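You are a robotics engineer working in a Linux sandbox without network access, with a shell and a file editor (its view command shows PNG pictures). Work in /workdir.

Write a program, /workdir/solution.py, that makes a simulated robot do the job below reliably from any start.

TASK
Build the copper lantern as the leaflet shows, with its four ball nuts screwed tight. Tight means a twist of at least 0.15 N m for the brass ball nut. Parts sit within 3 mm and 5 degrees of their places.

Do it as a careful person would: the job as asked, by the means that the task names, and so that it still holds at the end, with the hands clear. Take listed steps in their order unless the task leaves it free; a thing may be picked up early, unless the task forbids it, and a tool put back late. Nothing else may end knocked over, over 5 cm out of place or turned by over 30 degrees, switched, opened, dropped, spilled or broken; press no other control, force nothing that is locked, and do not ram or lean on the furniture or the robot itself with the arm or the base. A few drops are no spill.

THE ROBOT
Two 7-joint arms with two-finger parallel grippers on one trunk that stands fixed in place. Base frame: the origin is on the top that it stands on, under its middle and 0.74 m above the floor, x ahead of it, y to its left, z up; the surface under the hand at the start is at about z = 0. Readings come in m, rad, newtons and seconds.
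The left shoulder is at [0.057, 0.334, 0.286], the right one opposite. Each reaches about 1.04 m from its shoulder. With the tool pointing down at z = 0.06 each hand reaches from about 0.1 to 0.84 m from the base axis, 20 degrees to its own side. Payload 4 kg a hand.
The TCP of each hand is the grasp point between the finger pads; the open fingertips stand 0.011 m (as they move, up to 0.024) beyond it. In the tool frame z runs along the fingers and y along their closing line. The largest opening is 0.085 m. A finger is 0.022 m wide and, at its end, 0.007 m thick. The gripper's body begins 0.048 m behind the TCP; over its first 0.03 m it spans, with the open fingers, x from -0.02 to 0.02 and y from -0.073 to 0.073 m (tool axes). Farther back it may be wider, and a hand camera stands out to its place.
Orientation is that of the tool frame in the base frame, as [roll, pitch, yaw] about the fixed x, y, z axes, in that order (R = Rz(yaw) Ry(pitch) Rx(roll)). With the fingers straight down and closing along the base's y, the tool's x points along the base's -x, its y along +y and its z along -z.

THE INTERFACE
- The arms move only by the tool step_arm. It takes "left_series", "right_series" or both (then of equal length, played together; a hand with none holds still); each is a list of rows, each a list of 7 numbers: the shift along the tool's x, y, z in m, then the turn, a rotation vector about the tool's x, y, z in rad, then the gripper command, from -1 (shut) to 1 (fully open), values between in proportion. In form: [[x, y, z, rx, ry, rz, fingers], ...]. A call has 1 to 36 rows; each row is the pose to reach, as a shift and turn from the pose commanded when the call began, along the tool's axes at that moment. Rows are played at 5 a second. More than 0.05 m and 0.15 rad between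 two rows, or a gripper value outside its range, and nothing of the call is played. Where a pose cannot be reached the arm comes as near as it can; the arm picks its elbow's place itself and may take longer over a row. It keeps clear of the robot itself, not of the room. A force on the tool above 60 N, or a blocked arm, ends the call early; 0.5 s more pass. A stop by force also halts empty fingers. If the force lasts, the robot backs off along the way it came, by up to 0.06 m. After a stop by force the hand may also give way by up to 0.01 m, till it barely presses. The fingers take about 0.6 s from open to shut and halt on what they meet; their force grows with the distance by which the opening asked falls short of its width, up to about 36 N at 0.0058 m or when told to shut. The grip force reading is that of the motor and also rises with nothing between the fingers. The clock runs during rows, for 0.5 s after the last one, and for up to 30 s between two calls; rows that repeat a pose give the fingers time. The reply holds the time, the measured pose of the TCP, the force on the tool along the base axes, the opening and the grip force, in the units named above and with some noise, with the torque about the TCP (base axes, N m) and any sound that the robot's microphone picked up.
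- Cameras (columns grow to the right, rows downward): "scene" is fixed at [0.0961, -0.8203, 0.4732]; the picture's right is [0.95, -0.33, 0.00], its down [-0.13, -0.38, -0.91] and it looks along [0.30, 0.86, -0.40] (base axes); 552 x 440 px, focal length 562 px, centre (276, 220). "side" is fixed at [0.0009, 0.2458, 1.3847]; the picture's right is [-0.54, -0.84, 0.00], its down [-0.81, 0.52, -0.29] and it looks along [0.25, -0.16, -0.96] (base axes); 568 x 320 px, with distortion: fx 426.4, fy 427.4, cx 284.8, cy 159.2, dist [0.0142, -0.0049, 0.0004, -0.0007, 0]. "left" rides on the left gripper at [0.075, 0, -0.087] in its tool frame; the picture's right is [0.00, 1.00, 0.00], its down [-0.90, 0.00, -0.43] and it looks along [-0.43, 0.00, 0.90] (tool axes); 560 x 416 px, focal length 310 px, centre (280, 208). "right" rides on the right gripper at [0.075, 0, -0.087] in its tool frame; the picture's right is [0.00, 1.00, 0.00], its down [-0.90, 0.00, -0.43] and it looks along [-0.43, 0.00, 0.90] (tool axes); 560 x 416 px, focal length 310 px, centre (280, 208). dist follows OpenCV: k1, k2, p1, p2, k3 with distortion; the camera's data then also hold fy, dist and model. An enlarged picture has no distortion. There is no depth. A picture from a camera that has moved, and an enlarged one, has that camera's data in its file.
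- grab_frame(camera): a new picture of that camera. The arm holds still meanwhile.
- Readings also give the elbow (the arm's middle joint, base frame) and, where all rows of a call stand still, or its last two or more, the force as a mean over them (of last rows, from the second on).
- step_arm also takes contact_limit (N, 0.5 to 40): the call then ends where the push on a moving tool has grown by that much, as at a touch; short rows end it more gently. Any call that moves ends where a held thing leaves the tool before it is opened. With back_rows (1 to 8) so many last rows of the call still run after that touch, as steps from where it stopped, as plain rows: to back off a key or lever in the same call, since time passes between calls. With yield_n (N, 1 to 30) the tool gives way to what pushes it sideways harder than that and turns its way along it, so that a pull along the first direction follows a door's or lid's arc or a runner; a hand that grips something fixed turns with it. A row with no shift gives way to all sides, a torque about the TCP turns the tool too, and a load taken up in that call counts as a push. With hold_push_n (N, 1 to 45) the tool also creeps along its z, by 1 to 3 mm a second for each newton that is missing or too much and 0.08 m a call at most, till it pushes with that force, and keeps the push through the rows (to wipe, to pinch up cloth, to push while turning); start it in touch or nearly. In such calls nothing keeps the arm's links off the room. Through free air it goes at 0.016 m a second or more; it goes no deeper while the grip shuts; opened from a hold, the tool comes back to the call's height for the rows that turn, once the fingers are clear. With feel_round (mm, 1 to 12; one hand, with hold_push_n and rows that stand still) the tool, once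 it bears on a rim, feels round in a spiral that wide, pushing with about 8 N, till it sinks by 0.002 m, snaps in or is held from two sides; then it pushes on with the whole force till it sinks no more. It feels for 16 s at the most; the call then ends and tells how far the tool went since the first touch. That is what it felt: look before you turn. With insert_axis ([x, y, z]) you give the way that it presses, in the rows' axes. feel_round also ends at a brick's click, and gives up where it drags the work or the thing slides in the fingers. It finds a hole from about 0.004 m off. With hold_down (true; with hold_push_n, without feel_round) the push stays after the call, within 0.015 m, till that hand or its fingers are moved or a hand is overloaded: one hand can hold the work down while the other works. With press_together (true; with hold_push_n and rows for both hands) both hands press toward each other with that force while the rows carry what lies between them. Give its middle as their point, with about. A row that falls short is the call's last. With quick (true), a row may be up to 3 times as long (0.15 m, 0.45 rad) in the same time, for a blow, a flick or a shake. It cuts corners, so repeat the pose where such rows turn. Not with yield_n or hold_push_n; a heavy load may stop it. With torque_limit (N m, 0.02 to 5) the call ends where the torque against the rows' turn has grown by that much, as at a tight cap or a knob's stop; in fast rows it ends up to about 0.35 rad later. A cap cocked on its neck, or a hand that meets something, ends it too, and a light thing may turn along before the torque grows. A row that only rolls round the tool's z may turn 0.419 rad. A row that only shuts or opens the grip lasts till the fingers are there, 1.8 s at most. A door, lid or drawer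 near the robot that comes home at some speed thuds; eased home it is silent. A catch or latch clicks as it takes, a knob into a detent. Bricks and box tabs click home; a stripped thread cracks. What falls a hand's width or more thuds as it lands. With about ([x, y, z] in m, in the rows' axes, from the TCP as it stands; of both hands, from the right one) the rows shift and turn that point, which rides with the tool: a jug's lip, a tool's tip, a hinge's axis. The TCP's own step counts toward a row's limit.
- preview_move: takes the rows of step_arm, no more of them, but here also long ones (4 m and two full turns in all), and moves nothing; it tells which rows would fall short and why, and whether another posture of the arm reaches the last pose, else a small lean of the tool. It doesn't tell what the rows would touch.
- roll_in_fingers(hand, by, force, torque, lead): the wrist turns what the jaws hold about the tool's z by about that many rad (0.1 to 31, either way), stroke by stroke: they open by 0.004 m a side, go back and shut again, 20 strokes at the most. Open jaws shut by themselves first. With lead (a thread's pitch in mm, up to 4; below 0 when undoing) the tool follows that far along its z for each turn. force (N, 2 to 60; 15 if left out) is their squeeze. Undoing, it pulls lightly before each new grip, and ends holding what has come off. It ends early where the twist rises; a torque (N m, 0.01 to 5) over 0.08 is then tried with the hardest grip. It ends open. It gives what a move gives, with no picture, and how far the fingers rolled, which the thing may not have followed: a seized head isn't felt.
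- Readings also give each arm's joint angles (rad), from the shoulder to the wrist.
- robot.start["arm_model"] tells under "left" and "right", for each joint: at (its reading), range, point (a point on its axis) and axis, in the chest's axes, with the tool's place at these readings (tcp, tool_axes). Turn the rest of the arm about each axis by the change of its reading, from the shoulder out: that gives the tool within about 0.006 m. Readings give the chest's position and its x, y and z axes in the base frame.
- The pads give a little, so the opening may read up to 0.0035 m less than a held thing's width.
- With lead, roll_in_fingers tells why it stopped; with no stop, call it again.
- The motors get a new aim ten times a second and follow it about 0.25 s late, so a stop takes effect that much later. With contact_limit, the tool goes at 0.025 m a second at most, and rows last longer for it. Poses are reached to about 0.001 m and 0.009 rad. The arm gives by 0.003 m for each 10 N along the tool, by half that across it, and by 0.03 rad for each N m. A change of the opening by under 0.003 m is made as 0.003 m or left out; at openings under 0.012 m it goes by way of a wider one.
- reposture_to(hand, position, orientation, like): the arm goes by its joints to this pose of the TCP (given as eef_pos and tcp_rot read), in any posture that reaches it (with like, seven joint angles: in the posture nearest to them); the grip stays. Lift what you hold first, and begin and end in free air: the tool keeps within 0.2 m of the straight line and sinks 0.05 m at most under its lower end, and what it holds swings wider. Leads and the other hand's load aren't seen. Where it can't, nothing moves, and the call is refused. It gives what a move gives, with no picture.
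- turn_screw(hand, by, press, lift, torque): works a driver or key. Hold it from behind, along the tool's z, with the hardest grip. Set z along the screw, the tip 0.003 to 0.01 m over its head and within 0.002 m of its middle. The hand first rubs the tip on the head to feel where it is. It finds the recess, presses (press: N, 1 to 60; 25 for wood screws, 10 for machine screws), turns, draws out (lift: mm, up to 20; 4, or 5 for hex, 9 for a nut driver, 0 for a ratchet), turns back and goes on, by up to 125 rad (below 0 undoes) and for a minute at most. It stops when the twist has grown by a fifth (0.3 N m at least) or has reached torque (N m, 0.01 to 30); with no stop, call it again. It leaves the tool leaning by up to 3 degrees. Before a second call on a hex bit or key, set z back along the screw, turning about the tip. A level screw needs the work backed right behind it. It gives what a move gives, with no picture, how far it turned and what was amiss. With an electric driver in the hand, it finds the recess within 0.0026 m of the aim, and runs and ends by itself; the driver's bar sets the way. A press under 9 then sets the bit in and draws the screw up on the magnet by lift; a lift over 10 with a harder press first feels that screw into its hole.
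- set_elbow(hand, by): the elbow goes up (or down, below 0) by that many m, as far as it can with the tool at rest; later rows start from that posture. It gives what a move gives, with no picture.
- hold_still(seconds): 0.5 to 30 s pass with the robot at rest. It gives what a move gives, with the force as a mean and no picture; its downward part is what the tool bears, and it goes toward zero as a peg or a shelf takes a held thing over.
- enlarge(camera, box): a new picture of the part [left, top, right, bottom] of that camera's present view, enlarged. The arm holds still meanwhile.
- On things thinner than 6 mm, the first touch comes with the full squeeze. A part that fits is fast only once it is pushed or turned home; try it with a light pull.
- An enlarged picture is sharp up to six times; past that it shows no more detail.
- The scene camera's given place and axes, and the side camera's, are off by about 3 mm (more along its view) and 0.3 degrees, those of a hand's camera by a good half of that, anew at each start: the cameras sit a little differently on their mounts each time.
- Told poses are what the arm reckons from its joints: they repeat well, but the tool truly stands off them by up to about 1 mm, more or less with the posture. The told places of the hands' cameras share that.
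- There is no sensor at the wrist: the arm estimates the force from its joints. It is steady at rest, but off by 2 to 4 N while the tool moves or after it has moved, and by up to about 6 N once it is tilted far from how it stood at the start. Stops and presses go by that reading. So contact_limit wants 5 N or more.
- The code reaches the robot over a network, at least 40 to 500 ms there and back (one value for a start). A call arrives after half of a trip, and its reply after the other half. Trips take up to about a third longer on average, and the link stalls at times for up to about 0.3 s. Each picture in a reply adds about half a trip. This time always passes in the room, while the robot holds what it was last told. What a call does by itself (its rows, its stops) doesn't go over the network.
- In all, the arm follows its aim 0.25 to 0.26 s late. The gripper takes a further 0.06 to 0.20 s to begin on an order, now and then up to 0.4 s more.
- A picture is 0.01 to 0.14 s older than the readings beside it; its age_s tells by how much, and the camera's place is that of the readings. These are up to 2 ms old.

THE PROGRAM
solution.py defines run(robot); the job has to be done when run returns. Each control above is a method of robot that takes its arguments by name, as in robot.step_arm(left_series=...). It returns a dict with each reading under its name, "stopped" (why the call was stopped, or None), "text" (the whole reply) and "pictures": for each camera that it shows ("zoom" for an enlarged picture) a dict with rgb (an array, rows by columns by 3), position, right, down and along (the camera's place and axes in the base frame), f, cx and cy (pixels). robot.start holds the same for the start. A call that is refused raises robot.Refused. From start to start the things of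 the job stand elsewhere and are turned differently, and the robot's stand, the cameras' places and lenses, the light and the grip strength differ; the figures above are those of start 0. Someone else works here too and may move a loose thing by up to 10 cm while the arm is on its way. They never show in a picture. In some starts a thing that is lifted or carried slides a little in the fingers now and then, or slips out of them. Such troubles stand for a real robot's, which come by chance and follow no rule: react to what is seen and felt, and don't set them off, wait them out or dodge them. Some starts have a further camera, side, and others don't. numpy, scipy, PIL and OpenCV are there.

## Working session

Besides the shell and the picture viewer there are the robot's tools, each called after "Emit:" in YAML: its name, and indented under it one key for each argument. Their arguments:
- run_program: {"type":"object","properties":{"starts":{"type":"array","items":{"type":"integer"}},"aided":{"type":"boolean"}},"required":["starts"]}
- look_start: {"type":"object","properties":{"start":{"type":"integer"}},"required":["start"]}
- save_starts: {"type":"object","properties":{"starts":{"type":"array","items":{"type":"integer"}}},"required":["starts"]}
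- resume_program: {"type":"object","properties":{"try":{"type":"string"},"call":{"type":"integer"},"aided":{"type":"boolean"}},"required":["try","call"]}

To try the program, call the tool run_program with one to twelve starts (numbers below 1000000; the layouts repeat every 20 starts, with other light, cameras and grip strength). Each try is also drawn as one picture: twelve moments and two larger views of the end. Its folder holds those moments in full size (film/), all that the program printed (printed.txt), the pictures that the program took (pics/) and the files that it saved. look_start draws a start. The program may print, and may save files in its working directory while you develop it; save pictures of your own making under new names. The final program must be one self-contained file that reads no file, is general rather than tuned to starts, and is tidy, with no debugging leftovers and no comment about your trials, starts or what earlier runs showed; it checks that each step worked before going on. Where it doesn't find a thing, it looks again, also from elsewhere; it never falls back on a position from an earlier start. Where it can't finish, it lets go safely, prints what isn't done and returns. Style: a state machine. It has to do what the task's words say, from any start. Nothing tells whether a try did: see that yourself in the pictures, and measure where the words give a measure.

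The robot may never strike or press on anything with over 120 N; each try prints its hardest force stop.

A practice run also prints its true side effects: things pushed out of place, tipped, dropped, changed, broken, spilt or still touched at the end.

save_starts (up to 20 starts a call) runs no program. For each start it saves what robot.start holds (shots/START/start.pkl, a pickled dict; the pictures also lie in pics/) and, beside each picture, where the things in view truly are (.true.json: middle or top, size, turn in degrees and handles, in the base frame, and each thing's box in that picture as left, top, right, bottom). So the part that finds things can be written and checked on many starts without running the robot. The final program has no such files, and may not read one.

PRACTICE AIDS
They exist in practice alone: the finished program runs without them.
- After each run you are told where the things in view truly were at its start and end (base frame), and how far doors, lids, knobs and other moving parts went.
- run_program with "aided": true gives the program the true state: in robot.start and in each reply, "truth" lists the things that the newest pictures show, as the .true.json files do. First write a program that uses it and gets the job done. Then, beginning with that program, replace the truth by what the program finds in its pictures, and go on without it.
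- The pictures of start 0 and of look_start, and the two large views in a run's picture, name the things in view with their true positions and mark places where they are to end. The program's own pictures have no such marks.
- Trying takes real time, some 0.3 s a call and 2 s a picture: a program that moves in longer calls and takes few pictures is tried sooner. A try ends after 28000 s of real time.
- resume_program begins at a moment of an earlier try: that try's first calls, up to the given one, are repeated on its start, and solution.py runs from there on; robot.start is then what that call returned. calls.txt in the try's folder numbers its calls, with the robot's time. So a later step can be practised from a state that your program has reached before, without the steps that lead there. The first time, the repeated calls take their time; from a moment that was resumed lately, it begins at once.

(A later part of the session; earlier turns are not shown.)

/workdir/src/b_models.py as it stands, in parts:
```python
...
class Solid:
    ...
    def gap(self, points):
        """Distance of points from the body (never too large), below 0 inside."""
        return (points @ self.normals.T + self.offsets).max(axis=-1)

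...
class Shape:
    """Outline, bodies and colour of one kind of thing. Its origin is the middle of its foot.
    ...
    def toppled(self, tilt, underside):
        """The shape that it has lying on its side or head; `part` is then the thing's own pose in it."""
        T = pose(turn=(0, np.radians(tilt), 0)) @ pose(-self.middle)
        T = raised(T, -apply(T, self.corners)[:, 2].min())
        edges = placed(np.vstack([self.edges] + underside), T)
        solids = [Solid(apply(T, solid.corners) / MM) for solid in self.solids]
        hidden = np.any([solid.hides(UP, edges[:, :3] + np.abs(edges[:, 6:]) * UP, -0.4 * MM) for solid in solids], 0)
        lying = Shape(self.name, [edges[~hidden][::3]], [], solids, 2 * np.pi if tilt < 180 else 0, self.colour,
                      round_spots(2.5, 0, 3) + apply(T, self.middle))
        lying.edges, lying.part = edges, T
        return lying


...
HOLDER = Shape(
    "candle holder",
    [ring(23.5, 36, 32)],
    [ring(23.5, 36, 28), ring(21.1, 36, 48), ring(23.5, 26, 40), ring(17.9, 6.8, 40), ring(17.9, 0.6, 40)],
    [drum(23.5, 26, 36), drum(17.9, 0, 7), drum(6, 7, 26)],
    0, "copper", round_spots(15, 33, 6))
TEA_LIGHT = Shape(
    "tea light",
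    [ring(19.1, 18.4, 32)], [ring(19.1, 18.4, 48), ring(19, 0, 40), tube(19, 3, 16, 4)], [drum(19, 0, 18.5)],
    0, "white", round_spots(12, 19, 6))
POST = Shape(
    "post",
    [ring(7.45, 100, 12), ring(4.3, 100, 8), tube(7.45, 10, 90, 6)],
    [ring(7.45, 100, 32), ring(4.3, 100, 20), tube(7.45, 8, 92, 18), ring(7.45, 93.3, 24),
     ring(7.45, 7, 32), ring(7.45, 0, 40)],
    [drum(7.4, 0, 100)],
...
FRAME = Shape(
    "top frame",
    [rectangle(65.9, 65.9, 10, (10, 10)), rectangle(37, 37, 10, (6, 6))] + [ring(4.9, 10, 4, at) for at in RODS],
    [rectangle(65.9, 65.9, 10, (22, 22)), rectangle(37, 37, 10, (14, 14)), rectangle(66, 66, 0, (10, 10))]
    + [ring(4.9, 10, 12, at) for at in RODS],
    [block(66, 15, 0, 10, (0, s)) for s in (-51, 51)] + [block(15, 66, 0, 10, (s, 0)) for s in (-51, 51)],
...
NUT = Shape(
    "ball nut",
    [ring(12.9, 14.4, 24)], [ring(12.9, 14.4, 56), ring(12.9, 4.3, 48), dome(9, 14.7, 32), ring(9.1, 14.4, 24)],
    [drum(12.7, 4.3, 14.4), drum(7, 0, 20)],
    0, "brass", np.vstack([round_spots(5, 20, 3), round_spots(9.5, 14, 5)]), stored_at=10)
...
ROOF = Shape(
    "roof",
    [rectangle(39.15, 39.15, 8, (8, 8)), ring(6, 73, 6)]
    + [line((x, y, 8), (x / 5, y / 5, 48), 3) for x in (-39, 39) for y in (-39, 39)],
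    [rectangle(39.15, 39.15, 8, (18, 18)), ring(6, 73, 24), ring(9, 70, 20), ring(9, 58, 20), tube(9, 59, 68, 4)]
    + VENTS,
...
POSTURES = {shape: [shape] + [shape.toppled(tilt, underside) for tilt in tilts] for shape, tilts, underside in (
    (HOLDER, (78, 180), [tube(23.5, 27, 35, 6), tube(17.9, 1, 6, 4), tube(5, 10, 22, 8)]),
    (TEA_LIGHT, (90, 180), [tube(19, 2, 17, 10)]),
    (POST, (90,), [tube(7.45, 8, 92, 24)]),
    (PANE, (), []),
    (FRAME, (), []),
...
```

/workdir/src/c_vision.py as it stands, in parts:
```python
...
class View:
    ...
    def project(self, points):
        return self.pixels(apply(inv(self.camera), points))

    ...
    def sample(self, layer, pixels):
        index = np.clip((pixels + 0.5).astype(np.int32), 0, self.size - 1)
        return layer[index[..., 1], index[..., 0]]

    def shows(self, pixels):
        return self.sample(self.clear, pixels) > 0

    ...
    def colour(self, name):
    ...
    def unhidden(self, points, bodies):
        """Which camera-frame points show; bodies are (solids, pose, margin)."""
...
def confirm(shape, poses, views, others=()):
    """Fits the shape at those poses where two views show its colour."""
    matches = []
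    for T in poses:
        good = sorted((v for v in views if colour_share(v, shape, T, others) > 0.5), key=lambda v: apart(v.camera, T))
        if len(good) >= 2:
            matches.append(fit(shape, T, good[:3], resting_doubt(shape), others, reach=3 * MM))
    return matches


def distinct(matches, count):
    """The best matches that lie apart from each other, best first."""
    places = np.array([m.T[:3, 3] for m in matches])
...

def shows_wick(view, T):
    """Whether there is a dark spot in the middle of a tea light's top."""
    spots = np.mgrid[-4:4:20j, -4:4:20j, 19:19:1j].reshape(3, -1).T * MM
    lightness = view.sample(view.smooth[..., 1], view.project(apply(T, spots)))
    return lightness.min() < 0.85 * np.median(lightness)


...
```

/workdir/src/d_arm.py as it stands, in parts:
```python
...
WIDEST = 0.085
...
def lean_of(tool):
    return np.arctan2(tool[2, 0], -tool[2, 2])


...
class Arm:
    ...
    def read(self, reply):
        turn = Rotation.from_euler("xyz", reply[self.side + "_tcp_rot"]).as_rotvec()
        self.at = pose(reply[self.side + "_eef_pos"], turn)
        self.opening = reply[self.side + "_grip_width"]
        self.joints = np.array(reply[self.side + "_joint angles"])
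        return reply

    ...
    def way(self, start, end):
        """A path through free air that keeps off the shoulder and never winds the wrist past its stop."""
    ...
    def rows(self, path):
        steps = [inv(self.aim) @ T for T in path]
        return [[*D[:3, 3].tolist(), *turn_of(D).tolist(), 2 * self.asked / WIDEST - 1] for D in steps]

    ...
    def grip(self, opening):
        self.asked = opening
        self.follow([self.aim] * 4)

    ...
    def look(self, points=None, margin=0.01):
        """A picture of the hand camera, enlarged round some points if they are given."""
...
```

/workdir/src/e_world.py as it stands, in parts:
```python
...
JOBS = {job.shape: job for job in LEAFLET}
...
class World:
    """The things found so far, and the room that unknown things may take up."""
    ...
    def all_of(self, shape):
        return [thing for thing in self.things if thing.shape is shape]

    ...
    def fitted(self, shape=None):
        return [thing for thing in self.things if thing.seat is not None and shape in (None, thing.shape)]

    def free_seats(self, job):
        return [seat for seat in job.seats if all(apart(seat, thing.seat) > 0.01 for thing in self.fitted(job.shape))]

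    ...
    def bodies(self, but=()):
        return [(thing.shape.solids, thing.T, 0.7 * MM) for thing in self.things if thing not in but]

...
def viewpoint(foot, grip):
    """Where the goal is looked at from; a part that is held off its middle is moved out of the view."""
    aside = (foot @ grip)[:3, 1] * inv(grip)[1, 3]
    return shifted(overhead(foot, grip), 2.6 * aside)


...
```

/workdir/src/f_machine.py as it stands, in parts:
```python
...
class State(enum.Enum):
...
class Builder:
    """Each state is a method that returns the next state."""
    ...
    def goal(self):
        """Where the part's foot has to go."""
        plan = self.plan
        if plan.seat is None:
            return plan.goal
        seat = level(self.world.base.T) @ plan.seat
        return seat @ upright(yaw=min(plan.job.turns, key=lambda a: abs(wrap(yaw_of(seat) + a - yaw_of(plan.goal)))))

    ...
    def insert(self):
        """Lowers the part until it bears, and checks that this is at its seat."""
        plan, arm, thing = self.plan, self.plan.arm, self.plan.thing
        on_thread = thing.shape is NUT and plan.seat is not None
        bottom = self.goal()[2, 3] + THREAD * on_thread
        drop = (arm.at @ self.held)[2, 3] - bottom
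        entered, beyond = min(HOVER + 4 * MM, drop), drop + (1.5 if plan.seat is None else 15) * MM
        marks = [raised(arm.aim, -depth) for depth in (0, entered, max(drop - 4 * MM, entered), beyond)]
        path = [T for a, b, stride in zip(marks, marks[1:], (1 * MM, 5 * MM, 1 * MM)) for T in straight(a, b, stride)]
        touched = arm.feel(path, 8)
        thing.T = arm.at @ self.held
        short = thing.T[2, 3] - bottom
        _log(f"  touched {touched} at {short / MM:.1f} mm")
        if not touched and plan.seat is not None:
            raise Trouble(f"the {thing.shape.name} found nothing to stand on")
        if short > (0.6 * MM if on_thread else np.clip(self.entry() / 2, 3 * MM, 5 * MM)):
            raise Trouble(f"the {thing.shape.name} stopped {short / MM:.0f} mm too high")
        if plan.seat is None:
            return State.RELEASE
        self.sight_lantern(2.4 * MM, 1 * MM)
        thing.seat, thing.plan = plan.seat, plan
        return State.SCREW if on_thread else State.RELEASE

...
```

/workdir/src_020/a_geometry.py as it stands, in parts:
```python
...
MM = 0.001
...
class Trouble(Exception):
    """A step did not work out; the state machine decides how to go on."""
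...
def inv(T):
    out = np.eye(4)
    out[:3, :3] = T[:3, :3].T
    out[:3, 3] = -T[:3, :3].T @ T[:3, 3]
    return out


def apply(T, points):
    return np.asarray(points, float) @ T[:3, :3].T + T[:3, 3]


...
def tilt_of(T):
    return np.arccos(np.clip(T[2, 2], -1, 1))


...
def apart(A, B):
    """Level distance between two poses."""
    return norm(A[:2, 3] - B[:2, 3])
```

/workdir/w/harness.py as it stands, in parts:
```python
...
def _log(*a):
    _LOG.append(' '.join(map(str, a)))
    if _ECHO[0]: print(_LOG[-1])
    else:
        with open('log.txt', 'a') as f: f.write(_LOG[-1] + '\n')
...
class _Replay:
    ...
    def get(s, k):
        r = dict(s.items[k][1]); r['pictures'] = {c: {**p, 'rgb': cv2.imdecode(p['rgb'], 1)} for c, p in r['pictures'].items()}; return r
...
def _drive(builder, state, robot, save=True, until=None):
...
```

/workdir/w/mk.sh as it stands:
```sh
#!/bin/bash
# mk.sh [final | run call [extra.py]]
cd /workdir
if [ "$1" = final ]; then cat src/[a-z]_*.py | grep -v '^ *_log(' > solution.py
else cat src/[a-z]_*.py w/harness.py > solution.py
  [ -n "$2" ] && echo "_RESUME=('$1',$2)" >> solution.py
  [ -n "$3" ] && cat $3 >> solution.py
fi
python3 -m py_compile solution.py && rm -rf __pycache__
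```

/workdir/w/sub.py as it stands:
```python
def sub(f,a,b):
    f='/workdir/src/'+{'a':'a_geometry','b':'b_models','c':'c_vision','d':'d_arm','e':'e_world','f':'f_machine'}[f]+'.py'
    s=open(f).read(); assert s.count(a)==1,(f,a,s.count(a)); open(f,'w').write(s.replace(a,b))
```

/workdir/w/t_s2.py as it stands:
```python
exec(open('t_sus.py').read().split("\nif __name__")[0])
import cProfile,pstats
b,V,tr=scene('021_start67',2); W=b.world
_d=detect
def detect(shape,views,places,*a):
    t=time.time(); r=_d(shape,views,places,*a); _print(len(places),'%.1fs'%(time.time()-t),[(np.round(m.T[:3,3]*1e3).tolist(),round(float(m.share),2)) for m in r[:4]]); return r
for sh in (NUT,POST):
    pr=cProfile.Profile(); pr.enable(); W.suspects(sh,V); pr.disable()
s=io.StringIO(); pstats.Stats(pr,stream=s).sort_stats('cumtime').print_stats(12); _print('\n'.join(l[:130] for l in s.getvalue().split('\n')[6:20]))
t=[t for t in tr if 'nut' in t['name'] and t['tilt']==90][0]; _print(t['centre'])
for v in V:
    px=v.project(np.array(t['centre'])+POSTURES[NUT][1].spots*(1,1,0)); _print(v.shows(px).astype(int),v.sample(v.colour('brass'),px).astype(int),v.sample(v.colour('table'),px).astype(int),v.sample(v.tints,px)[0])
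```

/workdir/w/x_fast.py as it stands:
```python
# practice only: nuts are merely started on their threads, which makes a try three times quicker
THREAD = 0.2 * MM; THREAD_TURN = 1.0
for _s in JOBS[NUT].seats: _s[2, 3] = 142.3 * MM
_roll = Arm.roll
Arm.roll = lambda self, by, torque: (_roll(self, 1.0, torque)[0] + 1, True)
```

```bash
cd /workdir/w; python3 - <<'EOF'
from sub import sub
sub('e','''        matches = []
        for posture in POSTURES[shape]:
            bare = np.zeros(len(grounds))
            for view in views:
                pixels = view.project(grounds[:, None] + posture.spots)
                bare += (view.sample(view.colour("table"), pixels) & view.shows(pixels)).mean(axis=1)
            places = grounds[bare < 1.2]
            places = places[np.all([thing.gap(places + posture.middle) > 2 * MM for thing in self.things], axis=0)]
            matches += detect(posture, views, places, self.bodies(), 3)
''','''        matches = [match for posture in POSTURES[shape] for match in detect(
            posture, views, coloured_places(posture, views, grounds, self.bodies()), self.bodies(), 2)]
''')
sub('c','''def shows_wick(view, T):''','''def coloured_places(shape, views, places, others):
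    """The places at which two views show the shape's colour clear of the others, and hardly any the bare table."""
    bare, coloured = np.zeros((2, len(places)))
    for view in views:
        pixels = view.project(places[:, None] + shape.spots)
        bare += (view.sample(view.colour("table"), pixels) & view.shows(pixels)).mean(axis=1)
    places, coloured = places[bare < 1.2], coloured[bare < 1.2]
    for view in views:
        spots = apply(inv(view.camera), places[:, None] + shape.spots)
        hits = view.sample(view.colour(shape.colour), view.pixels(spots))
        hits[hits] = view.unhidden(spots[hits], others)
        coloured += hits.mean(axis=1)
    return places[coloured > 1.3]


def shows_wick(view, T):''')
sub('b','''        lying = Shape(self.name, [edges[~hidden][::3]], [], solids, 2 * np.pi if tilt < 180 else 0, self.colour,
''','''        period = 0 if tilt == 180 else np.pi if self is POST else 2 * np.pi
        lying = Shape(self.name, [edges[~hidden][::4]], [], solids, period, self.colour,
''')
EOF
python3 t_s2.py | head -8 | cut -c1-170
cat > x_fall.py <<'EOF'
# practice only: a part is dropped on purpose during its carry; the try ends once that kind is fitted
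exec(open('/workdir/w/x_fast.py').read())
_SHAPES = [NUT, POST, NUT, HOLDER, NUT, POST, FRAME, ROOF, NUT, TEA_LIGHT, POST, HOLDER]
_carry, _ST = Builder.carry, {'drops': 0}
def _c(self):
    plan, arm = self.plan, self.plan.arm
    if plan.thing.shape is _ST['shape'] and not _ST['fell'] and _ST['drops'] < 4 and plan.thing.seat is None:
        rng = _ST['rng']; path = arm.way(arm.aim, viewpoint(self.goal(), plan.grip))[:30]
        k = rng.integers(0, max(1, int(len(path) * .5))); path = path[:k + 4]; path += path[-1:] * 4; rows = arm.rows(path)
        for r in rows[k:]: r[6] = min(1, 2 * (plan.job.width + .02) / WIDEST - 1)
        arm.read(self.robot.step_arm(**{arm.side + '_series': rows})); arm.aim = arm.at; arm.grip(plan.job.squeeze); _ST['drops'] += 1
        raise Trouble('FORCED drop')
    return _carry(self)
_take = Builder.take_up
def _t(self):
    _ST['fell'] = True; p = self.plan
    _log('  take', p.arm.side, 'cost %.1f' % p.cost, 'leans %.0f %.0f' % tuple(np.degrees([lean_of(p.thing.T @ p.grip), lean_of(p.goal @ p.grip)])), 'tilts %.0f %.0f' % tuple(np.degrees([tilt_of(p.thing.T), tilt_of(p.goal)])), p.goal[:3, 3] * 1e3)
    return _take(self)
Builder.carry, Builder.take_up = _c, _t
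def _experiment(b, state, rec):
    import os
    s = int(os.getcwd().split('start')[-1].split('_')[0].split('/')[0]) if 'start' in os.getcwd() else int(abs(rec.start['left_eef_pos'][0] * 1e4 + rec.start['right_eef_pos'][1] * 1e6))
    shape = _SHAPES[s % 12]; _ST.update(shape=shape, fell=False, rng=np.random.default_rng(s)); _log('TEST', shape.name, os.getcwd())
    job = JOBS[shape]
    # only this kind is fitted: nuts, frame and roof are merely set down on a spot
    World.next_job = lambda self: job if self.free_seats(job) else None
    def done(b, st):
        p = b.plan
        if p and _ST['fell'] and not p.righting and st is State.CARRY and shape in (NUT, ROOF): _log('RECOVERED in hand'); return True
        if st is State.CHOOSE and b.world.fitted(shape) and (len(job.seats) == 1 or _ST['fell'] and p and p.thing.checked) or _ST['drops'] >= 4 and st is State.CARRY and not _ST['fell']: _log('END'); return True
        if b.surveys > 9: _log('TOO LONG'); return True
    if shape is FRAME:
        for seat in job.seats: seat[2, 3] = 25 * MM
        job.entry = .12
    _drive(b, state, rec, until=done)
EOF
./mk.sh "" "" w/x_fall.py
```

```text
12792 0.6s [([74.0, 69.0, -0.0], 0.89), ([270.0, 110.0, -0.0], 0.52), ([418.0, 162.0, -0.0], 0.51), ([408.0, -0.0, -0.0], 0.36)]
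14762 6.4s [([305.0, -592.0, -0.0], 0.41), ([345.0, -118.0, 19.0], 0.41), ([296.0, -573.0, -0.0], 0.38), ([230.0, 161.0, 0.0], 0.38)]
14756 4.3s [([418.0, 162.0, -0.0], 0.67), ([75.0, 69.0, -0.0], 0.56), ([426.0, -488.0, -0.0], 0.55), ([270.0, 109.0, -0.0], 0.41)]
14758 4.1s [([72.0, 69.0, 0.0], 0.52), ([297.0, -754.0, 0.0], 0.47), ([270.0, 110.0, -0.0], 0.44), ([418.0, 162.0, -0.0], 0.44)]
13615 0.5s [([75.0, 69.0, -0.0], 0.74), ([269.0, 110.0, -0.0], 0.53), ([418.0, 162.0, -0.0], 0.41), ([234.0, -473.0, -0.0], 0.36)]
21186 0.6s [([307.0, 161.0, 9.0], 0.77), ([280.0, 189.0, 9.0], 0.69), ([317.0, 316.0, 9.0], 0.67), ([403.0, -622.0, 0.0], 0.43)]
21528 20.9s [([373.0, 183.0, 12.0], 0.48), ([297.0, 14.0, 25.0], 0.48), ([228.0, -508.0, 0.0], 0.41), ([342.0, -13.0, 0.0], 0.33)]
        1    0.001    0.001   23.985   23.985 /workdir/src/e_world.py:255(suspects)
```

```bash
cd /workdir/w; python3 - <<'EOF'
s=open('x_fall.py').read()
i=s.index("    # only this kind")
s=s[:i]+'''    World.next_job = lambda self: job
    _loose = World.loose
    World.loose = lambda self, sh: [t for t in _loose(self, sh) if all(apart(t.T, o) > .004 for o in _ST.get('others', []))]
    def done(b, st):
        p = b.plan
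        if st is State.CARRY and 'others' not in _ST: _ST['others'] = [t.T for t in b.world.all_of(shape) if t is not p.thing]
        if st is State.INSERT and p.seat is not None: _log('END fell', _ST['fell'], 'held tilt %.1f' % np.degrees(tilt_of(p.thing.T))); p.arm.look(); return True
        if b.surveys > 8 or b.setbacks > 14: _log('TOO LONG'); return True
    _drive(b, state, rec, until=done)
'''
s=s.replace("and plan.thing.seat is None:","and plan.seat is not None:").replace("_ST['drops'] < 4","_ST['drops'] < 3")
open('x_fall.py','w').write(s)
from sub import sub
EOF
./mk.sh "" "" w/x_fall.py
```

```text
(no output)
```

Emit:
run_program:
  starts: [72,73,74,75,76,77,78,79,80,81,82,83]
  aided: true

```text
start 72: the program ran to its end; ended at 1089 s after 328 calls; force stops 0; side effects: none; picture: runs/022_start72/film.png
truly, at the start (base frame, m): lantern base middle [0.382, -0.125, 0.073], turned -39.0 degrees; copper candle holder middle [0.276, -0.534, 0.018], turned -95.0 degrees; white tea light middle [0.154, -0.225, 0.01], turned 69.0 degrees; copper post middle [0.352, 0.173, 0.06], turned -90.0 degrees; amber pane middle [0.333, -0.272, 0.061], turned 4.0 degrees; copper post middle [0.352, 0.121, 0.06], turned -90.0 degrees; amber pane middle [0.336, -0.319, 0.061], turned 4.0 degrees; copper post middle [0.352, 0.069, 0.06], turned -90.0 degrees; amber pane middle [0.339, -0.367, 0.061], turned 4.0 degrees; copper post middle [0.352, 0.017, 0.06], turned -90.0 degrees; amber pane middle [0.342, -0.415, 0.061], turned 4.0 degrees; walnut top frame middle [0.469, 0.062, 0.017], turned -82.0 degrees; copper pyramid roof middle [0.482, -0.336, 0.037], turned -82.0 degrees; brass ball nut middle [0.19, 0.066, 0.012], turned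 -121.0 degrees; brass ball nut middle [0.232, -0.227, 0.012], turned 158.0 degrees; brass ball nut middle [0.172, -0.125, 0.012], turned 150.0 degrees
truly, at the end (base frame, m): lantern base middle [0.382, -0.125, 0.073], turned -39.0 degrees; copper candle holder middle [0.276, -0.534, 0.018], turned -95.0 degrees; white tea light middle [0.154, -0.225, 0.01], turned 69.0 degrees; copper post middle [0.352, 0.173, 0.06], turned -90.0 degrees; amber pane middle [0.333, -0.272, 0.061], turned 4.0 degrees; copper post middle [0.352, 0.121, 0.06], turned -90.0 degrees; amber pane middle [0.336, -0.319, 0.061], turned 4.0 degrees; copper post middle [0.352, 0.069, 0.06], turned -90.0 degrees; amber pane middle [0.339, -0.367, 0.061], turned 4.0 degrees; copper post middle [0.352, 0.017, 0.06], turned -90.0 degrees; amber pane middle [0.342, -0.415, 0.061], turned 4.0 degrees; walnut top frame middle [0.469, 0.062, 0.017], turned -82.0 degrees; copper pyramid roof middle [0.482, -0.336, 0.037], turned -82.0 degrees; brass ball nut middle [0.19, 0.066, 0.012], turned -121.0 degrees; brass ball nut middle [0.232, -0.227, 0.012], turned 158.0 degrees; brass ball nut middle [0.172, -0.125, 0.012], turned 150.0 degrees
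CARRY: FORCED drop
CHOOSE: no ball nut was found
CHOOSE: no ball nut was found
CHOOSE: no ball nut was found
CHOOSE: neither arm can move the ball nut
CHOOSE: no ball nut was found
CHOOSE: neither arm can move the ball nut
CHOOSE: no ball nut was found

start 73: the program ran to its end; ended at 1242 s after 403 calls; force stops 0; side effects: none; picture: runs/022_start73/film.png
truly, at the start (base frame, m): lantern base middle [0.354, 0.052, 0.073], turned -178.0 degrees; copper candle holder middle [0.124, -0.182, 0.018], turned 101.0 degrees; white tea light middle [0.294, -0.391, 0.01], turned 128.0 degrees; copper post middle [0.305, 0.326, 0.06], turned -93.0 degrees; amber pane middle [0.383, -0.09, 0.061], turned -21.0 degrees; copper post middle [0.302, 0.274, 0.06], turned -93.0 degrees; amber pane middle [0.366, -0.135, 0.061], turned -21.0 degrees; copper post middle [0.299, 0.222, 0.06], turned -93.0 degrees; amber pane middle [0.349, -0.18, 0.061], turned -21.0 degrees; copper post middle [0.296, 0.17, 0.06], turned -93.0 degrees; amber pane middle [0.332, -0.225, 0.061], turned -21.0 degrees; walnut top frame middle [0.447, 0.213, 0.017], turned -88.0 degrees; copper pyramid roof middle [0.559, -0.322, 0.037], turned 29.0 degrees; brass ball nut middle [0.426, 0.42, 0.012], turned -138.0 degrees; brass ball nut middle [0.122, 0.266, 0.012], turned 129.0 degrees; brass ball nut middle [0.089, -0.043, 0.012], turned -70.0 degrees
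truly, at the end (base frame, m): lantern base middle [0.354, 0.052, 0.073], turned -178.0 degrees; copper candle holder middle [0.124, -0.182, 0.018], turned 101.0 degrees; white tea light middle [0.294, -0.391, 0.01], turned 128.0 degrees; copper post middle [0.305, 0.326, 0.06], turned -93.0 degrees; amber pane middle [0.383, -0.09, 0.061], turned -21.0 degrees; copper post middle [0.302, 0.274, 0.06], turned -93.0 degrees; amber pane middle [0.366, -0.135, 0.061], turned -21.0 degrees; copper post middle [0.299, 0.222, 0.06], turned -93.0 degrees; amber pane middle [0.349, -0.18, 0.061], turned -21.0 degrees; copper post middle [0.38, 0.135, 0.028], turned -149.0 degrees; amber pane middle [0.332, -0.225, 0.061], turned -21.0 degrees; walnut top frame middle [0.448, 0.214, 0.017], turned -88.0 degrees; copper pyramid roof middle [0.559, -0.322, 0.037], turned 29.0 degrees; brass ball nut middle [0.426, 0.42, 0.012], turned -138.0 degrees; brass ball nut middle [0.122, 0.266, 0.012], turned 129.0 degrees; brass ball nut middle [0.089, -0.043, 0.012], turned -70.0 degrees
CARRY: FORCED drop
CARRY: FORCED drop
CARRY: FORCED drop
CHOOSE: no post was found
CHOOSE: no post was found
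CHOOSE: neither arm can move the post
CHOOSE: no post was found
CHOOSE: neither arm can move the post

start 74: the program ran to its end; ended at 1127 s after 330 calls; force stops 0; side effects: none; picture: runs/022_start74/film.png
truly, at the start (base frame, m): lantern base middle [0.195, -0.168, 0.073], turned -78.0 degrees; copper candle holder middle [0.014, -0.209, 0.018], turned -90.0 degrees; white tea light middle [0.099, -0.456, 0.01], turned 131.0 degrees; copper post middle [0.256, 0.167, 0.06], turned -93.0 degrees; amber pane middle [0.232, -0.296, 0.061], turned 2.0 degrees; copper post middle [0.253, 0.115, 0.06], turned -93.0 degrees; amber pane middle [0.233, -0.344, 0.061], turned 2.0 degrees; copper post middle [0.251, 0.064, 0.06], turned -93.0 degrees; amber pane middle [0.235, -0.392, 0.061], turned 2.0 degrees; copper post middle [0.248, 0.012, 0.06], turned -93.0 degrees; amber pane middle [0.237, -0.44, 0.061], turned 2.0 degrees; walnut top frame middle [0.363, 0.055, 0.017], turned -91.0 degrees; copper pyramid roof middle [0.351, -0.252, 0.037], turned 176.0 degrees; brass ball nut middle [0.123, 0.16, 0.012], turned 22.0 degrees; brass ball nut middle [0.353, -0.103, 0.012], turned -168.0 degrees; brass ball nut middle [0.203, 0.019, 0.022], turned 35.0 degrees
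truly, at the end (base frame, m): lantern base middle [0.195, -0.168, 0.073], turned -78.0 degrees; copper candle holder middle [0.014, -0.209, 0.018], turned -90.0 degrees; white tea light middle [0.099, -0.456, 0.01], turned 131.0 degrees; copper post middle [0.256, 0.167, 0.06], turned -93.0 degrees; amber pane middle [0.232, -0.296, 0.061], turned 2.0 degrees; copper post middle [0.253, 0.115, 0.06], turned -93.0 degrees; amber pane middle [0.233, -0.344, 0.061], turned 2.0 degrees; copper post middle [0.251, 0.064, 0.06], turned -93.0 degrees; amber pane middle [0.235, -0.392, 0.061], turned 2.0 degrees; copper post middle [0.248, 0.012, 0.06], turned -93.0 degrees; amber pane middle [0.237, -0.44, 0.061], turned 2.0 degrees; walnut top frame middle [0.363, 0.055, 0.017], turned -91.0 degrees; copper pyramid roof middle [0.351, -0.252, 0.037], turned 176.0 degrees; brass ball nut middle [0.123, 0.16, 0.012], turned 22.0 degrees; brass ball nut middle [0.52, 0.104, 0.013], turned -119.0 degrees; brass ball nut middle [0.203, 0.019, 0.022], turned 35.0 degrees
CARRY: FORCED drop
CHOOSE: no ball nut was found
CHOOSE: no ball nut was found
CHOOSE: no ball nut was found
CHOOSE: no ball nut was found
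CHOOSE: no ball nut was found
TAKE_UP: the hand met something on its way to the ball nut

start 75: the program ran to its end; ended at 623 s after 209 calls; force stops 0; side effects: ln cup is still touched; picture: runs/022_start75/film.png
truly, at the start (base frame, m): lantern base middle [0.243, -0.079, 0.073], turned -87.0 degrees; copper candle holder middle [0.503, -0.256, 0.018], turned 54.0 degrees; white tea light middle [0.593, -0.332, 0.01], turned 161.0 degrees; copper post middle [0.352, 0.273, 0.06], turned -90.0 degrees; amber pane middle [0.296, -0.242, 0.061], turned 11.0 degrees; copper post middle [0.352, 0.221, 0.06], turned -90.0 degrees; amber pane middle [0.305, -0.289, 0.061], turned 11.0 degrees; copper post middle [0.352, 0.169, 0.06], turned -90.0 degrees; amber pane middle [0.314, -0.336, 0.061], turned 11.0 degrees; copper post middle [0.352, 0.117, 0.06], turned -90.0 degrees; amber pane middle [0.323, -0.383, 0.061], turned 11.0 degrees; walnut top frame middle [0.494, 0.137, 0.017], turned -96.0 degrees; copper pyramid roof middle [0.492, -0.141, 0.037], turned 171.0 degrees; brass ball nut middle [0.13, 0.105, 0.012], turned -70.0 degrees; brass ball nut middle [0.186, 0.26, 0.012], turned -40.0 degrees; brass ball nut middle [0.417, 0.299, 0.012], turned 45.0 degrees
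truly, at the end (base frame, m): lantern base middle [0.243, -0.079, 0.073], turned -87.0 degrees; copper candle holder middle [0.244, -0.079, 0.049], turned 139.0 degrees; white tea light middle [0.593, -0.332, 0.01], turned 161.0 degrees; copper post middle [0.352, 0.273, 0.06], turned -90.0 degrees; amber pane middle [0.296, -0.242, 0.061], turned 11.0 degrees; copper post middle [0.352, 0.221, 0.06], turned -90.0 degrees; amber pane middle [0.305, -0.289, 0.061], turned 11.0 degrees; copper post middle [0.352, 0.169, 0.06], turned -90.0 degrees; amber pane middle [0.314, -0.336, 0.061], turned 11.0 degrees; copper post middle [0.352, 0.117, 0.06], turned -90.0 degrees; amber pane middle [0.323, -0.383, 0.061], turned 11.0 degrees; walnut top frame middle [0.494, 0.137, 0.017], turned -96.0 degrees; copper pyramid roof middle [0.493, -0.141, 0.037], turned 171.0 degrees; brass ball nut middle [0.13, 0.105, 0.012], turned -70.0 degrees; brass ball nut middle [0.186, 0.26, 0.012], turned -40.0 degrees; brass ball nut middle [0.417, 0.299, 0.012], turned 45.0 degrees
CARRY: FORCED drop
CARRY: FORCED drop

start 76: the program ran to its end; ended at 708 s after 249 calls; force stops 0; side effects: ln nut3 is still touched; picture: runs/022_start76/film.png
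truly, at the start (base frame, m): lantern base middle [0.335, -0.028, 0.073], turned 133.0 degrees; copper candle holder middle [0.535, -0.38, 0.018], turned -153.0 degrees; white tea light middle [0.33, -0.433, 0.01], turned -90.0 degrees; copper post middle [0.337, 0.283, 0.06], turned -88.0 degrees; amber pane middle [0.28, -0.209, 0.061], turned 15.0 degrees; copper post middle [0.339, 0.231, 0.06], turned -88.0 degrees; amber pane middle [0.292, -0.255, 0.061], turned 15.0 degrees; copper post middle [0.34, 0.179, 0.06], turned -88.0 degrees; amber pane middle [0.304, -0.301, 0.061], turned 15.0 degrees; copper post middle [0.342, 0.127, 0.06], turned -88.0 degrees; amber pane middle [0.317, -0.347, 0.061], turned 15.0 degrees; walnut top frame middle [0.468, 0.157, 0.017], turned -87.0 degrees; copper pyramid roof middle [0.495, -0.215, 0.037], turned 48.0 degrees; brass ball nut middle [0.527, 0.261, 0.012], turned 49.0 degrees; brass ball nut middle [0.277, 0.159, 0.022], turned 75.0 degrees; brass ball nut middle [0.507, -0.055, 0.012], turned -113.0 degrees
truly, at the end (base frame, m): lantern base middle [0.335, -0.028, 0.073], turned 133.0 degrees; copper candle holder middle [0.535, -0.38, 0.018], turned -153.0 degrees; white tea light middle [0.33, -0.433, 0.01], turned -90.0 degrees; copper post middle [0.337, 0.283, 0.06], turned -88.0 degrees; amber pane middle [0.28, -0.209, 0.061], turned 15.0 degrees; copper post middle [0.339, 0.231, 0.06], turned -88.0 degrees; amber pane middle [0.292, -0.255, 0.061], turned 15.0 degrees; copper post middle [0.34, 0.179, 0.06], turned -88.0 degrees; amber pane middle [0.304, -0.301, 0.061], turned 15.0 degrees; copper post middle [0.342, 0.127, 0.06], turned -88.0 degrees; amber pane middle [0.317, -0.347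, 0.061], turned 15.0 degrees; walnut top frame middle [0.468, 0.157, 0.017], turned -87.0 degrees; copper pyramid roof middle [0.495, -0.215, 0.037], turned 48.0 degrees; brass ball nut middle [0.527, 0.261, 0.012], turned 49.0 degrees; brass ball nut middle [0.277, 0.159, 0.022], turned 75.0 degrees; brass ball nut middle [0.507, -0.055, 0.012], turned -113.0 degrees
CARRY: FORCED drop
CARRY: FORCED drop
CHOOSE: no ball nut was found
CARRY: FORCED drop

start 77: the program ran to its end; ended at 577 s after 208 calls; force stops 0; side effects: ln post1 is still touched; picture: runs/022_start77/film.png
truly, at the start (base frame, m): lantern base middle [0.286, -0.023, 0.073], turned -34.0 degrees; copper candle holder middle [0.511, -0.362, 0.018], turned -76.0 degrees; white tea light middle [0.424, -0.379, 0.01], turned -95.0 degrees; copper post middle [0.257, 0.277, 0.06], turned -93.0 degrees; amber pane middle [0.292, -0.214, 0.061], turned 8.0 degrees; copper post middle [0.254, 0.225, 0.06], turned -93.0 degrees; amber pane middle [0.299, -0.262, 0.061], turned 8.0 degrees; copper post middle [0.252, 0.174, 0.06], turned -93.0 degrees; amber pane middle [0.305, -0.309, 0.061], turned 8.0 degrees; copper post middle [0.25, 0.122, 0.06], turned -93.0 degrees; amber pane middle [0.311, -0.357, 0.061], turned 8.0 degrees; walnut top frame middle [0.484, 0.173, 0.017], turned -87.0 degrees; copper pyramid roof middle [0.501, -0.182, 0.037], turned 22.0 degrees; brass ball nut middle [0.373, 0.183, 0.012], turned 140.0 degrees; brass ball nut middle [0.463, 0.309, 0.012], turned 169.0 degrees; brass ball nut middle [0.475, -0.05, 0.012], turned -77.0 degrees
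truly, at the end (base frame, m): lantern base middle [0.276, -0.021, 0.073], turned -33.0 degrees; copper candle holder middle [0.511, -0.362, 0.018], turned -76.0 degrees; white tea light middle [0.424, -0.379, 0.01], turned -95.0 degrees; copper post middle [0.257, 0.277, 0.06], turned -93.0 degrees; amber pane middle [0.275, -0.217, 0.061], turned 7.0 degrees; copper post middle [0.355, 0.419, 0.215], turned -144.0 degrees; amber pane middle [0.28, -0.265, 0.061], turned 7.0 degrees; copper post middle [0.252, 0.173, 0.06], turned -93.0 degrees; amber pane middle [0.287, -0.312, 0.061], turned 7.0 degrees; copper post middle [0.25, 0.121, 0.06], turned -93.0 degrees; amber pane middle [0.293, -0.36, 0.061], turned 7.0 degrees; walnut top frame middle [0.484, 0.173, 0.017], turned -87.0 degrees; copper pyramid roof middle [0.501, -0.182, 0.037], turned 22.0 degrees; brass ball nut middle [0.373, 0.183, 0.012], turned 140.0 degrees; brass ball nut middle [0.463, 0.309, 0.012], turned 169.0 degrees; brass ball nut middle [0.475, -0.05, 0.012], turned -77.0 degrees
CARRY: FORCED drop
CARRY: FORCED drop
CHOOSE: no post was found
SET_UP: right arm: stopped in row 6 (right hand): the arm was blocked (forearm on something outside); the commanded pose is now the measured one
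SET_UP: right arm: stopped in row 8 (right hand): the arm was blocked (upper arm on something outside); the commanded pose is now the measured one
SET_UP: right arm: stopped in row 1 (right hand): the arm was blocked (upper arm on something outside); the commanded pose is now the measured one
SET_UP: right arm: stopped in row 2 (right hand): the arm was blocked (upper arm on something outside); the commanded pose is now the measured one
SET_UP: right arm: stopped in row 1 (right hand): the arm was blocked (upper arm on something outside); the commanded pose is now the measured one
SET_UP: right arm: stopped in row 1 (right hand): the arm was blocked (upper arm on something outside); the commanded pose is now the measured one
SET_UP: right arm: stopped in row 1 (right hand): the arm was blocked (upper arm on something outside); the commanded pose is now the measured one
SET_UP: right arm: the arm fell short
SET_UP: right arm: stopped in row 8 (right hand): the arm was blocked (upper arm on something outside); the commanded pose is now the measured one
SET_UP: right arm: stopped in row 1 (right hand): the arm was blocked (upper arm on something outside); the commanded pose is now the measured one
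SET_UP: right arm: stopped in row 1 (right hand): the arm was blocked (upper arm on something outside); the commanded pose is now the measured one
SET_UP: right arm: the arm fell short

start 78: the program ran to its end; ended at 387 s after 157 calls; force stops 0; side effects: ln frame is still touched; picture: runs/022_start78/film.png
truly, at the start (base frame, m): lantern base middle [0.398, -0.018, 0.073], turned 170.0 degrees; copper candle holder middle [0.48, -0.148, 0.018], turned -179.0 degrees; white tea light middle [0.578, -0.368, 0.01], turned -148.0 degrees; copper post middle [0.352, 0.273, 0.06], turned -90.0 degrees; amber pane middle [0.342, -0.247, 0.061], turned 20.0 degrees; copper post middle [0.352, 0.221, 0.06], turned -90.0 degrees; amber pane middle [0.358, -0.292, 0.061], turned 20.0 degrees; copper post middle [0.352, 0.169, 0.06], turned -90.0 degrees; amber pane middle [0.374, -0.337, 0.061], turned 20.0 degrees; copper post middle [0.352, 0.117, 0.06], turned -90.0 degrees; amber pane middle [0.391, -0.382, 0.061], turned 20.0 degrees; walnut top frame middle [0.47, 0.159, 0.017], turned -96.0 degrees; copper pyramid roof middle [0.196, -0.149, 0.037], turned -102.0 degrees; brass ball nut middle [0.1, 0.155, 0.012], turned -26.0 degrees; brass ball nut middle [0.237, 0.339, 0.012], turned 156.0 degrees; brass ball nut middle [0.134, 0.051, 0.012], turned -6.0 degrees
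truly, at the end (base frame, m): lantern base middle [0.398, -0.018, 0.073], turned 170.0 degrees; copper candle holder middle [0.48, -0.148, 0.018], turned -179.0 degrees; white tea light middle [0.578, -0.368, 0.01], turned -148.0 degrees; copper post middle [0.352, 0.273, 0.06], turned -90.0 degrees; amber pane middle [0.342, -0.247, 0.061], turned 20.0 degrees; copper post middle [0.352, 0.221, 0.06], turned -90.0 degrees; amber pane middle [0.358, -0.292, 0.061], turned 20.0 degrees; copper post middle [0.352, 0.169, 0.06], turned -88.0 degrees; amber pane middle [0.374, -0.337, 0.061], turned 20.0 degrees; copper post middle [0.352, 0.117, 0.06], turned -89.0 degrees; amber pane middle [0.391, -0.382, 0.061], turned 20.0 degrees; walnut top frame middle [0.397, -0.018, 0.157], turned -100.0 degrees; copper pyramid roof middle [0.196, -0.149, 0.037], turned -102.0 degrees; brass ball nut middle [0.1, 0.155, 0.012], turned -26.0 degrees; brass ball nut middle [0.237, 0.339, 0.012], turned 156.0 degrees; brass ball nut middle [0.134, 0.051, 0.012], turned -6.0 degrees
CARRY: FORCED drop
CARRY: FORCED drop

start 79: the program did not end by itself; ended at 190 s after 79 calls; force stops 0; side effects: none; picture: runs/022_start79/film.png
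truly, at the start (base frame, m): lantern base middle [0.325, 0.094, 0.073], turned -90.0 degrees; copper candle holder middle [0.461, -0.187, 0.018], turned 80.0 degrees; white tea light middle [0.217, -0.276, 0.01], turned 179.0 degrees; copper post middle [0.356, 0.365, 0.06], turned -92.0 degrees; amber pane middle [0.275, -0.056, 0.061], turned -27.0 degrees; copper post middle [0.353, 0.313, 0.06], turned -92.0 degrees; amber pane middle [0.253, -0.098, 0.061], turned -27.0 degrees; copper post middle [0.351, 0.261, 0.06], turned -92.0 degrees; amber pane middle [0.231, -0.141, 0.061], turned -27.0 degrees; copper post middle [0.349, 0.209, 0.06], turned -92.0 degrees; amber pane middle [0.209, -0.183, 0.061], turned -27.0 degrees; walnut top frame middle [0.466, 0.247, 0.017], turned -89.0 degrees; copper pyramid roof middle [0.512, -0.308, 0.037], turned 102.0 degrees; brass ball nut middle [0.15, 0.225, 0.012], turned 72.0 degrees; brass ball nut middle [0.43, 0.438, 0.012], turned -13.0 degrees; brass ball nut middle [0.433, 0.039, 0.012], turned -165.0 degrees
truly, at the end (base frame, m): lantern base middle [0.325, 0.094, 0.073], turned -90.0 degrees; copper candle holder middle [0.461, -0.187, 0.018], turned 80.0 degrees; white tea light middle [0.217, -0.276, 0.01], turned 179.0 degrees; copper post middle [0.356, 0.365, 0.06], turned -92.0 degrees; amber pane middle [0.275, -0.056, 0.061], turned -27.0 degrees; copper post middle [0.353, 0.313, 0.06], turned -92.0 degrees; amber pane middle [0.253, -0.098, 0.061], turned -27.0 degrees; copper post middle [0.351, 0.261, 0.06], turned -92.0 degrees; amber pane middle [0.231, -0.141, 0.061], turned -27.0 degrees; copper post middle [0.349, 0.209, 0.06], turned -92.0 degrees; amber pane middle [0.209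, -0.183, 0.061], turned -27.0 degrees; walnut top frame middle [0.466, 0.247, 0.017], turned -89.0 degrees; copper pyramid roof middle [0.499, -0.311, 0.037], turned 104.0 degrees; brass ball nut middle [0.15, 0.225, 0.012], turned 72.0 degrees; brass ball nut middle [0.43, 0.438, 0.012], turned -13.0 degrees; brass ball nut middle [0.433, 0.039, 0.012], turned -165.0 degrees
CARRY: FORCED drop

start 80: the program ran to its end; ended at 768 s after 259 calls; force stops 0; side effects: ln nut0 is still touched; picture: runs/022_start80/film.png
truly, at the start (base frame, m): lantern base middle [0.329, 0.056, 0.073], turned 99.0 degrees; copper candle holder middle [0.145, -0.097, 0.018], turned -161.0 degrees; white tea light middle [0.454, -0.17, 0.01], turned -106.0 degrees; copper post middle [0.315, 0.357, 0.06], turned -74.0 degrees; amber pane middle [0.323, -0.072, 0.061], turned 5.0 degrees; copper post middle [0.329, 0.307, 0.06], turned -74.0 degrees; amber pane middle [0.327, -0.12, 0.061], turned 5.0 degrees; copper post middle [0.344, 0.257, 0.06], turned -74.0 degrees; amber pane middle [0.331, -0.167, 0.061], turned 5.0 degrees; copper post middle [0.359, 0.207, 0.06], turned -74.0 degrees; amber pane middle [0.335, -0.215, 0.061], turned 5.0 degrees; walnut top frame middle [0.483, 0.249, 0.017], turned -92.0 degrees; copper pyramid roof middle [0.362, -0.366, 0.037], turned -163.0 degrees; brass ball nut middle [0.173, 0.088, 0.012], turned 20.0 degrees; brass ball nut middle [0.369, 0.425, 0.012], turned -49.0 degrees; brass ball nut middle [0.152, 0.288, 0.012], turned -127.0 degrees
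truly, at the end (base frame, m): lantern base middle [0.329, 0.056, 0.073], turned 99.0 degrees; copper candle holder middle [0.145, -0.097, 0.018], turned -161.0 degrees; white tea light middle [0.454, -0.17, 0.01], turned -106.0 degrees; copper post middle [0.315, 0.357, 0.06], turned -74.0 degrees; amber pane middle [0.323, -0.072, 0.061], turned 5.0 degrees; copper post middle [0.329, 0.307, 0.06], turned -74.0 degrees; amber pane middle [0.327, -0.12, 0.061], turned 5.0 degrees; copper post middle [0.344, 0.257, 0.06], turned -74.0 degrees; amber pane middle [0.331, -0.167, 0.061], turned 5.0 degrees; copper post middle [0.359, 0.207, 0.06], turned -74.0 degrees; amber pane middle [0.335, -0.215, 0.061], turned 5.0 degrees; walnut top frame middle [0.483, 0.249, 0.017], turned -92.0 degrees; copper pyramid roof middle [0.362, -0.366, 0.037], turned -163.0 degrees; brass ball nut middle [0.372, 0.115, 0.169], turned -22.0 degrees; brass ball nut middle [0.369, 0.425, 0.012], turned -49.0 degrees; brass ball nut middle [0.152, 0.288, 0.012], turned -127.0 degrees
CARRY: FORCED drop

start 81: the program ran to its end; ended at 1336 s after 463 calls; force stops 0; side effects: none; picture: runs/022_start81/film.png
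truly, at the start (base frame, m): lantern base middle [0.155, -0.127, 0.073], turned 122.0 degrees; copper candle holder middle [0.456, -0.067, 0.018], turned -139.0 degrees; white tea light middle [0.386, -0.597, 0.01], turned -180.0 degrees; copper post middle [0.35, 0.145, 0.06], turned -87.0 degrees; amber pane middle [0.271, -0.29, 0.061], turned 17.0 degrees; copper post middle [0.353, 0.093, 0.06], turned -87.0 degrees; amber pane middle [0.284, -0.336, 0.061], turned 17.0 degrees; copper post middle [0.356, 0.041, 0.06], turned -87.0 degrees; amber pane middle [0.298, -0.382, 0.061], turned 17.0 degrees; copper post middle [0.359, -0.011, 0.06], turned -87.0 degrees; amber pane middle [0.312, -0.428, 0.061], turned 17.0 degrees; walnut top frame middle [0.483, 0.074, 0.017], turned -104.0 degrees; copper pyramid roof middle [0.462, -0.422, 0.037], turned 152.0 degrees; brass ball nut middle [0.319, -0.189, 0.012], turned -15.0 degrees; brass ball nut middle [0.14, 0.189, 0.012], turned -176.0 degrees; brass ball nut middle [0.201, 0.216, 0.012], turned 40.0 degrees
truly, at the end (base frame, m): lantern base middle [0.155, -0.127, 0.073], turned 122.0 degrees; copper candle holder middle [0.456, -0.067, 0.018], turned -139.0 degrees; white tea light middle [0.311, -0.234, 0.02], turned 179.0 degrees; copper post middle [0.35, 0.145, 0.06], turned -87.0 degrees; amber pane middle [0.271, -0.29, 0.061], turned 17.0 degrees; copper post middle [0.353, 0.093, 0.06], turned -87.0 degrees; amber pane middle [0.284, -0.336, 0.061], turned 17.0 degrees; copper post middle [0.356, 0.041, 0.06], turned -87.0 degrees; amber pane middle [0.298, -0.382, 0.061], turned 17.0 degrees; copper post middle [0.359, -0.011, 0.06], turned -87.0 degrees; amber pane middle [0.312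, -0.428, 0.061], turned 17.0 degrees; walnut top frame middle [0.483, 0.074, 0.017], turned -104.0 degrees; copper pyramid roof middle [0.462, -0.422, 0.037], turned 152.0 degrees; brass ball nut middle [0.319, -0.189, 0.012], turned -15.0 degrees; brass ball nut middle [0.14, 0.189, 0.012], turned -176.0 degrees; brass ball nut middle [0.201, 0.216, 0.012], turned 40.0 degrees
GRASP: the tea light is not where it was
CARRY: FORCED drop
CARRY: FORCED drop
CHOOSE: no tea light was found
CHOOSE: no tea light was found
CHOOSE: no tea light was found
CHOOSE: no tea light was found
CHOOSE: no tea light was found

start 82: the program ran to its end; ended at 1476 s after 444 calls; force stops 0; side effects: none; picture: runs/022_start82/film.png
truly, at the start (base frame, m): lantern base middle [0.379, 0.06, 0.073], turned -91.0 degrees; copper candle holder middle [0.485, -0.175, 0.018], turned 124.0 degrees; white tea light middle [0.291, -0.357, 0.01], turned 109.0 degrees; copper post middle [0.373, 0.392, 0.06], turned -92.0 degrees; amber pane middle [0.212, 0.001, 0.061], turned 4.0 degrees; copper post middle [0.372, 0.34, 0.06], turned -92.0 degrees; amber pane middle [0.216, -0.047, 0.061], turned 4.0 degrees; copper post middle [0.37, 0.288, 0.06], turned -92.0 degrees; amber pane middle [0.219, -0.095, 0.061], turned 4.0 degrees; copper post middle [0.369, 0.236, 0.06], turned -92.0 degrees; amber pane middle [0.223, -0.142, 0.061], turned 4.0 degrees; walnut top frame middle [0.476, 0.268, 0.017], turned -89.0 degrees; copper pyramid roof middle [0.486, -0.374, 0.037], turned -120.0 degrees; brass ball nut middle [0.297, 0.304, 0.022], turned 110.0 degrees; brass ball nut middle [0.493, 0.416, 0.012], turned 169.0 degrees; brass ball nut middle [0.17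, 0.331, 0.012], turned 25.0 degrees
truly, at the end (base frame, m): lantern base middle [0.379, 0.06, 0.073], turned -91.0 degrees; copper candle holder middle [0.485, -0.175, 0.018], turned 124.0 degrees; white tea light middle [0.291, -0.357, 0.01], turned 109.0 degrees; copper post middle [0.373, 0.392, 0.06], turned -92.0 degrees; amber pane middle [0.212, 0.001, 0.061], turned 4.0 degrees; copper post middle [0.462, 0.27, 0.022], turned -134.0 degrees; amber pane middle [0.216, -0.047, 0.061], turned 4.0 degrees; copper post middle [0.37, 0.288, 0.06], turned -92.0 degrees; amber pane middle [0.219, -0.095, 0.061], turned 4.0 degrees; copper post middle [0.369, 0.236, 0.06], turned -92.0 degrees; amber pane middle [0.223, -0.142, 0.061], turned 4.0 degrees; walnut top frame middle [0.476, 0.268, 0.017], turned -89.0 degrees; copper pyramid roof middle [0.486, -0.374, 0.037], turned -120.0 degrees; brass ball nut middle [0.297, 0.304, 0.022], turned 110.0 degrees; brass ball nut middle [0.493, 0.416, 0.012], turned 169.0 degrees; brass ball nut middle [0.17, 0.331, 0.012], turned 25.0 degrees
CARRY: FORCED drop
CHOOSE: no post was found
CHOOSE: no post was found
CHOOSE: no post was found
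CHOOSE: no post was found
CHOOSE: no post was found
CHOOSE: no post was found
CHOOSE: no post was found

start 83: the program ran to its end; ended at 1419 s after 439 calls; force stops 0; side effects: none; picture: runs/022_start83/film.png
truly, at the start (base frame, m): lantern base middle [0.262, -0.222, 0.073], turned -91.0 degrees; copper candle holder middle [0.423, -0.663, 0.018], turned -8.0 degrees; white tea light middle [0.539, -0.62, 0.01], turned -50.0 degrees; copper post middle [0.294, 0.055, 0.06], turned -97.0 degrees; amber pane middle [0.248, -0.354, 0.061], turned 7.0 degrees; copper post middle [0.287, 0.003, 0.06], turned -97.0 degrees; amber pane middle [0.253, -0.401, 0.061], turned 7.0 degrees; copper post middle [0.281, -0.049, 0.06], turned -97.0 degrees; amber pane middle [0.259, -0.449, 0.061], turned 7.0 degrees; copper post middle [0.274, -0.1, 0.06], turned -97.0 degrees; amber pane middle [0.265, -0.496, 0.061], turned 7.0 degrees; walnut top frame middle [0.41, -0.003, 0.017], turned -96.0 degrees; copper pyramid roof middle [0.428, -0.519, 0.037], turned 157.0 degrees; brass ball nut middle [0.097, -0.254, 0.012], turned 146.0 degrees; brass ball nut middle [0.202, -0.093, 0.022], turned -89.0 degrees; brass ball nut middle [0.155, -0.248, 0.012], turned -90.0 degrees
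truly, at the end (base frame, m): lantern base middle [0.262, -0.222, 0.073], turned -91.0 degrees; copper candle holder middle [0.362, -0.509, 0.021], turned -19.0 degrees; white tea light middle [0.539, -0.62, 0.01], turned -50.0 degrees; copper post middle [0.294, 0.055, 0.06], turned -97.0 degrees; amber pane middle [0.248, -0.354, 0.061], turned 7.0 degrees; copper post middle [0.287, 0.003, 0.06], turned -97.0 degrees; amber pane middle [0.253, -0.401, 0.061], turned 7.0 degrees; copper post middle [0.281, -0.049, 0.06], turned -97.0 degrees; amber pane middle [0.259, -0.449, 0.061], turned 7.0 degrees; copper post middle [0.274, -0.1, 0.06], turned -97.0 degrees; amber pane middle [0.265, -0.496, 0.061], turned 7.0 degrees; walnut top frame middle [0.41, -0.003, 0.017], turned -96.0 degrees; copper pyramid roof middle [0.428, -0.519, 0.037], turned 157.0 degrees; brass ball nut middle [0.097, -0.254, 0.012], turned 146.0 degrees; brass ball nut middle [0.202, -0.093, 0.022], turned -89.0 degrees; brass ball nut middle [0.155, -0.248, 0.012], turned -90.0 degrees
CARRY: FORCED drop
CHOOSE: no candle holder was found
CHOOSE: no candle holder was found
CHOOSE: no candle holder was found
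CHOOSE: no candle holder was found
CHOOSE: no candle holder was found
CHOOSE: neither arm can move the candle holder
CHOOSE: neither arm can move the candle holder
```

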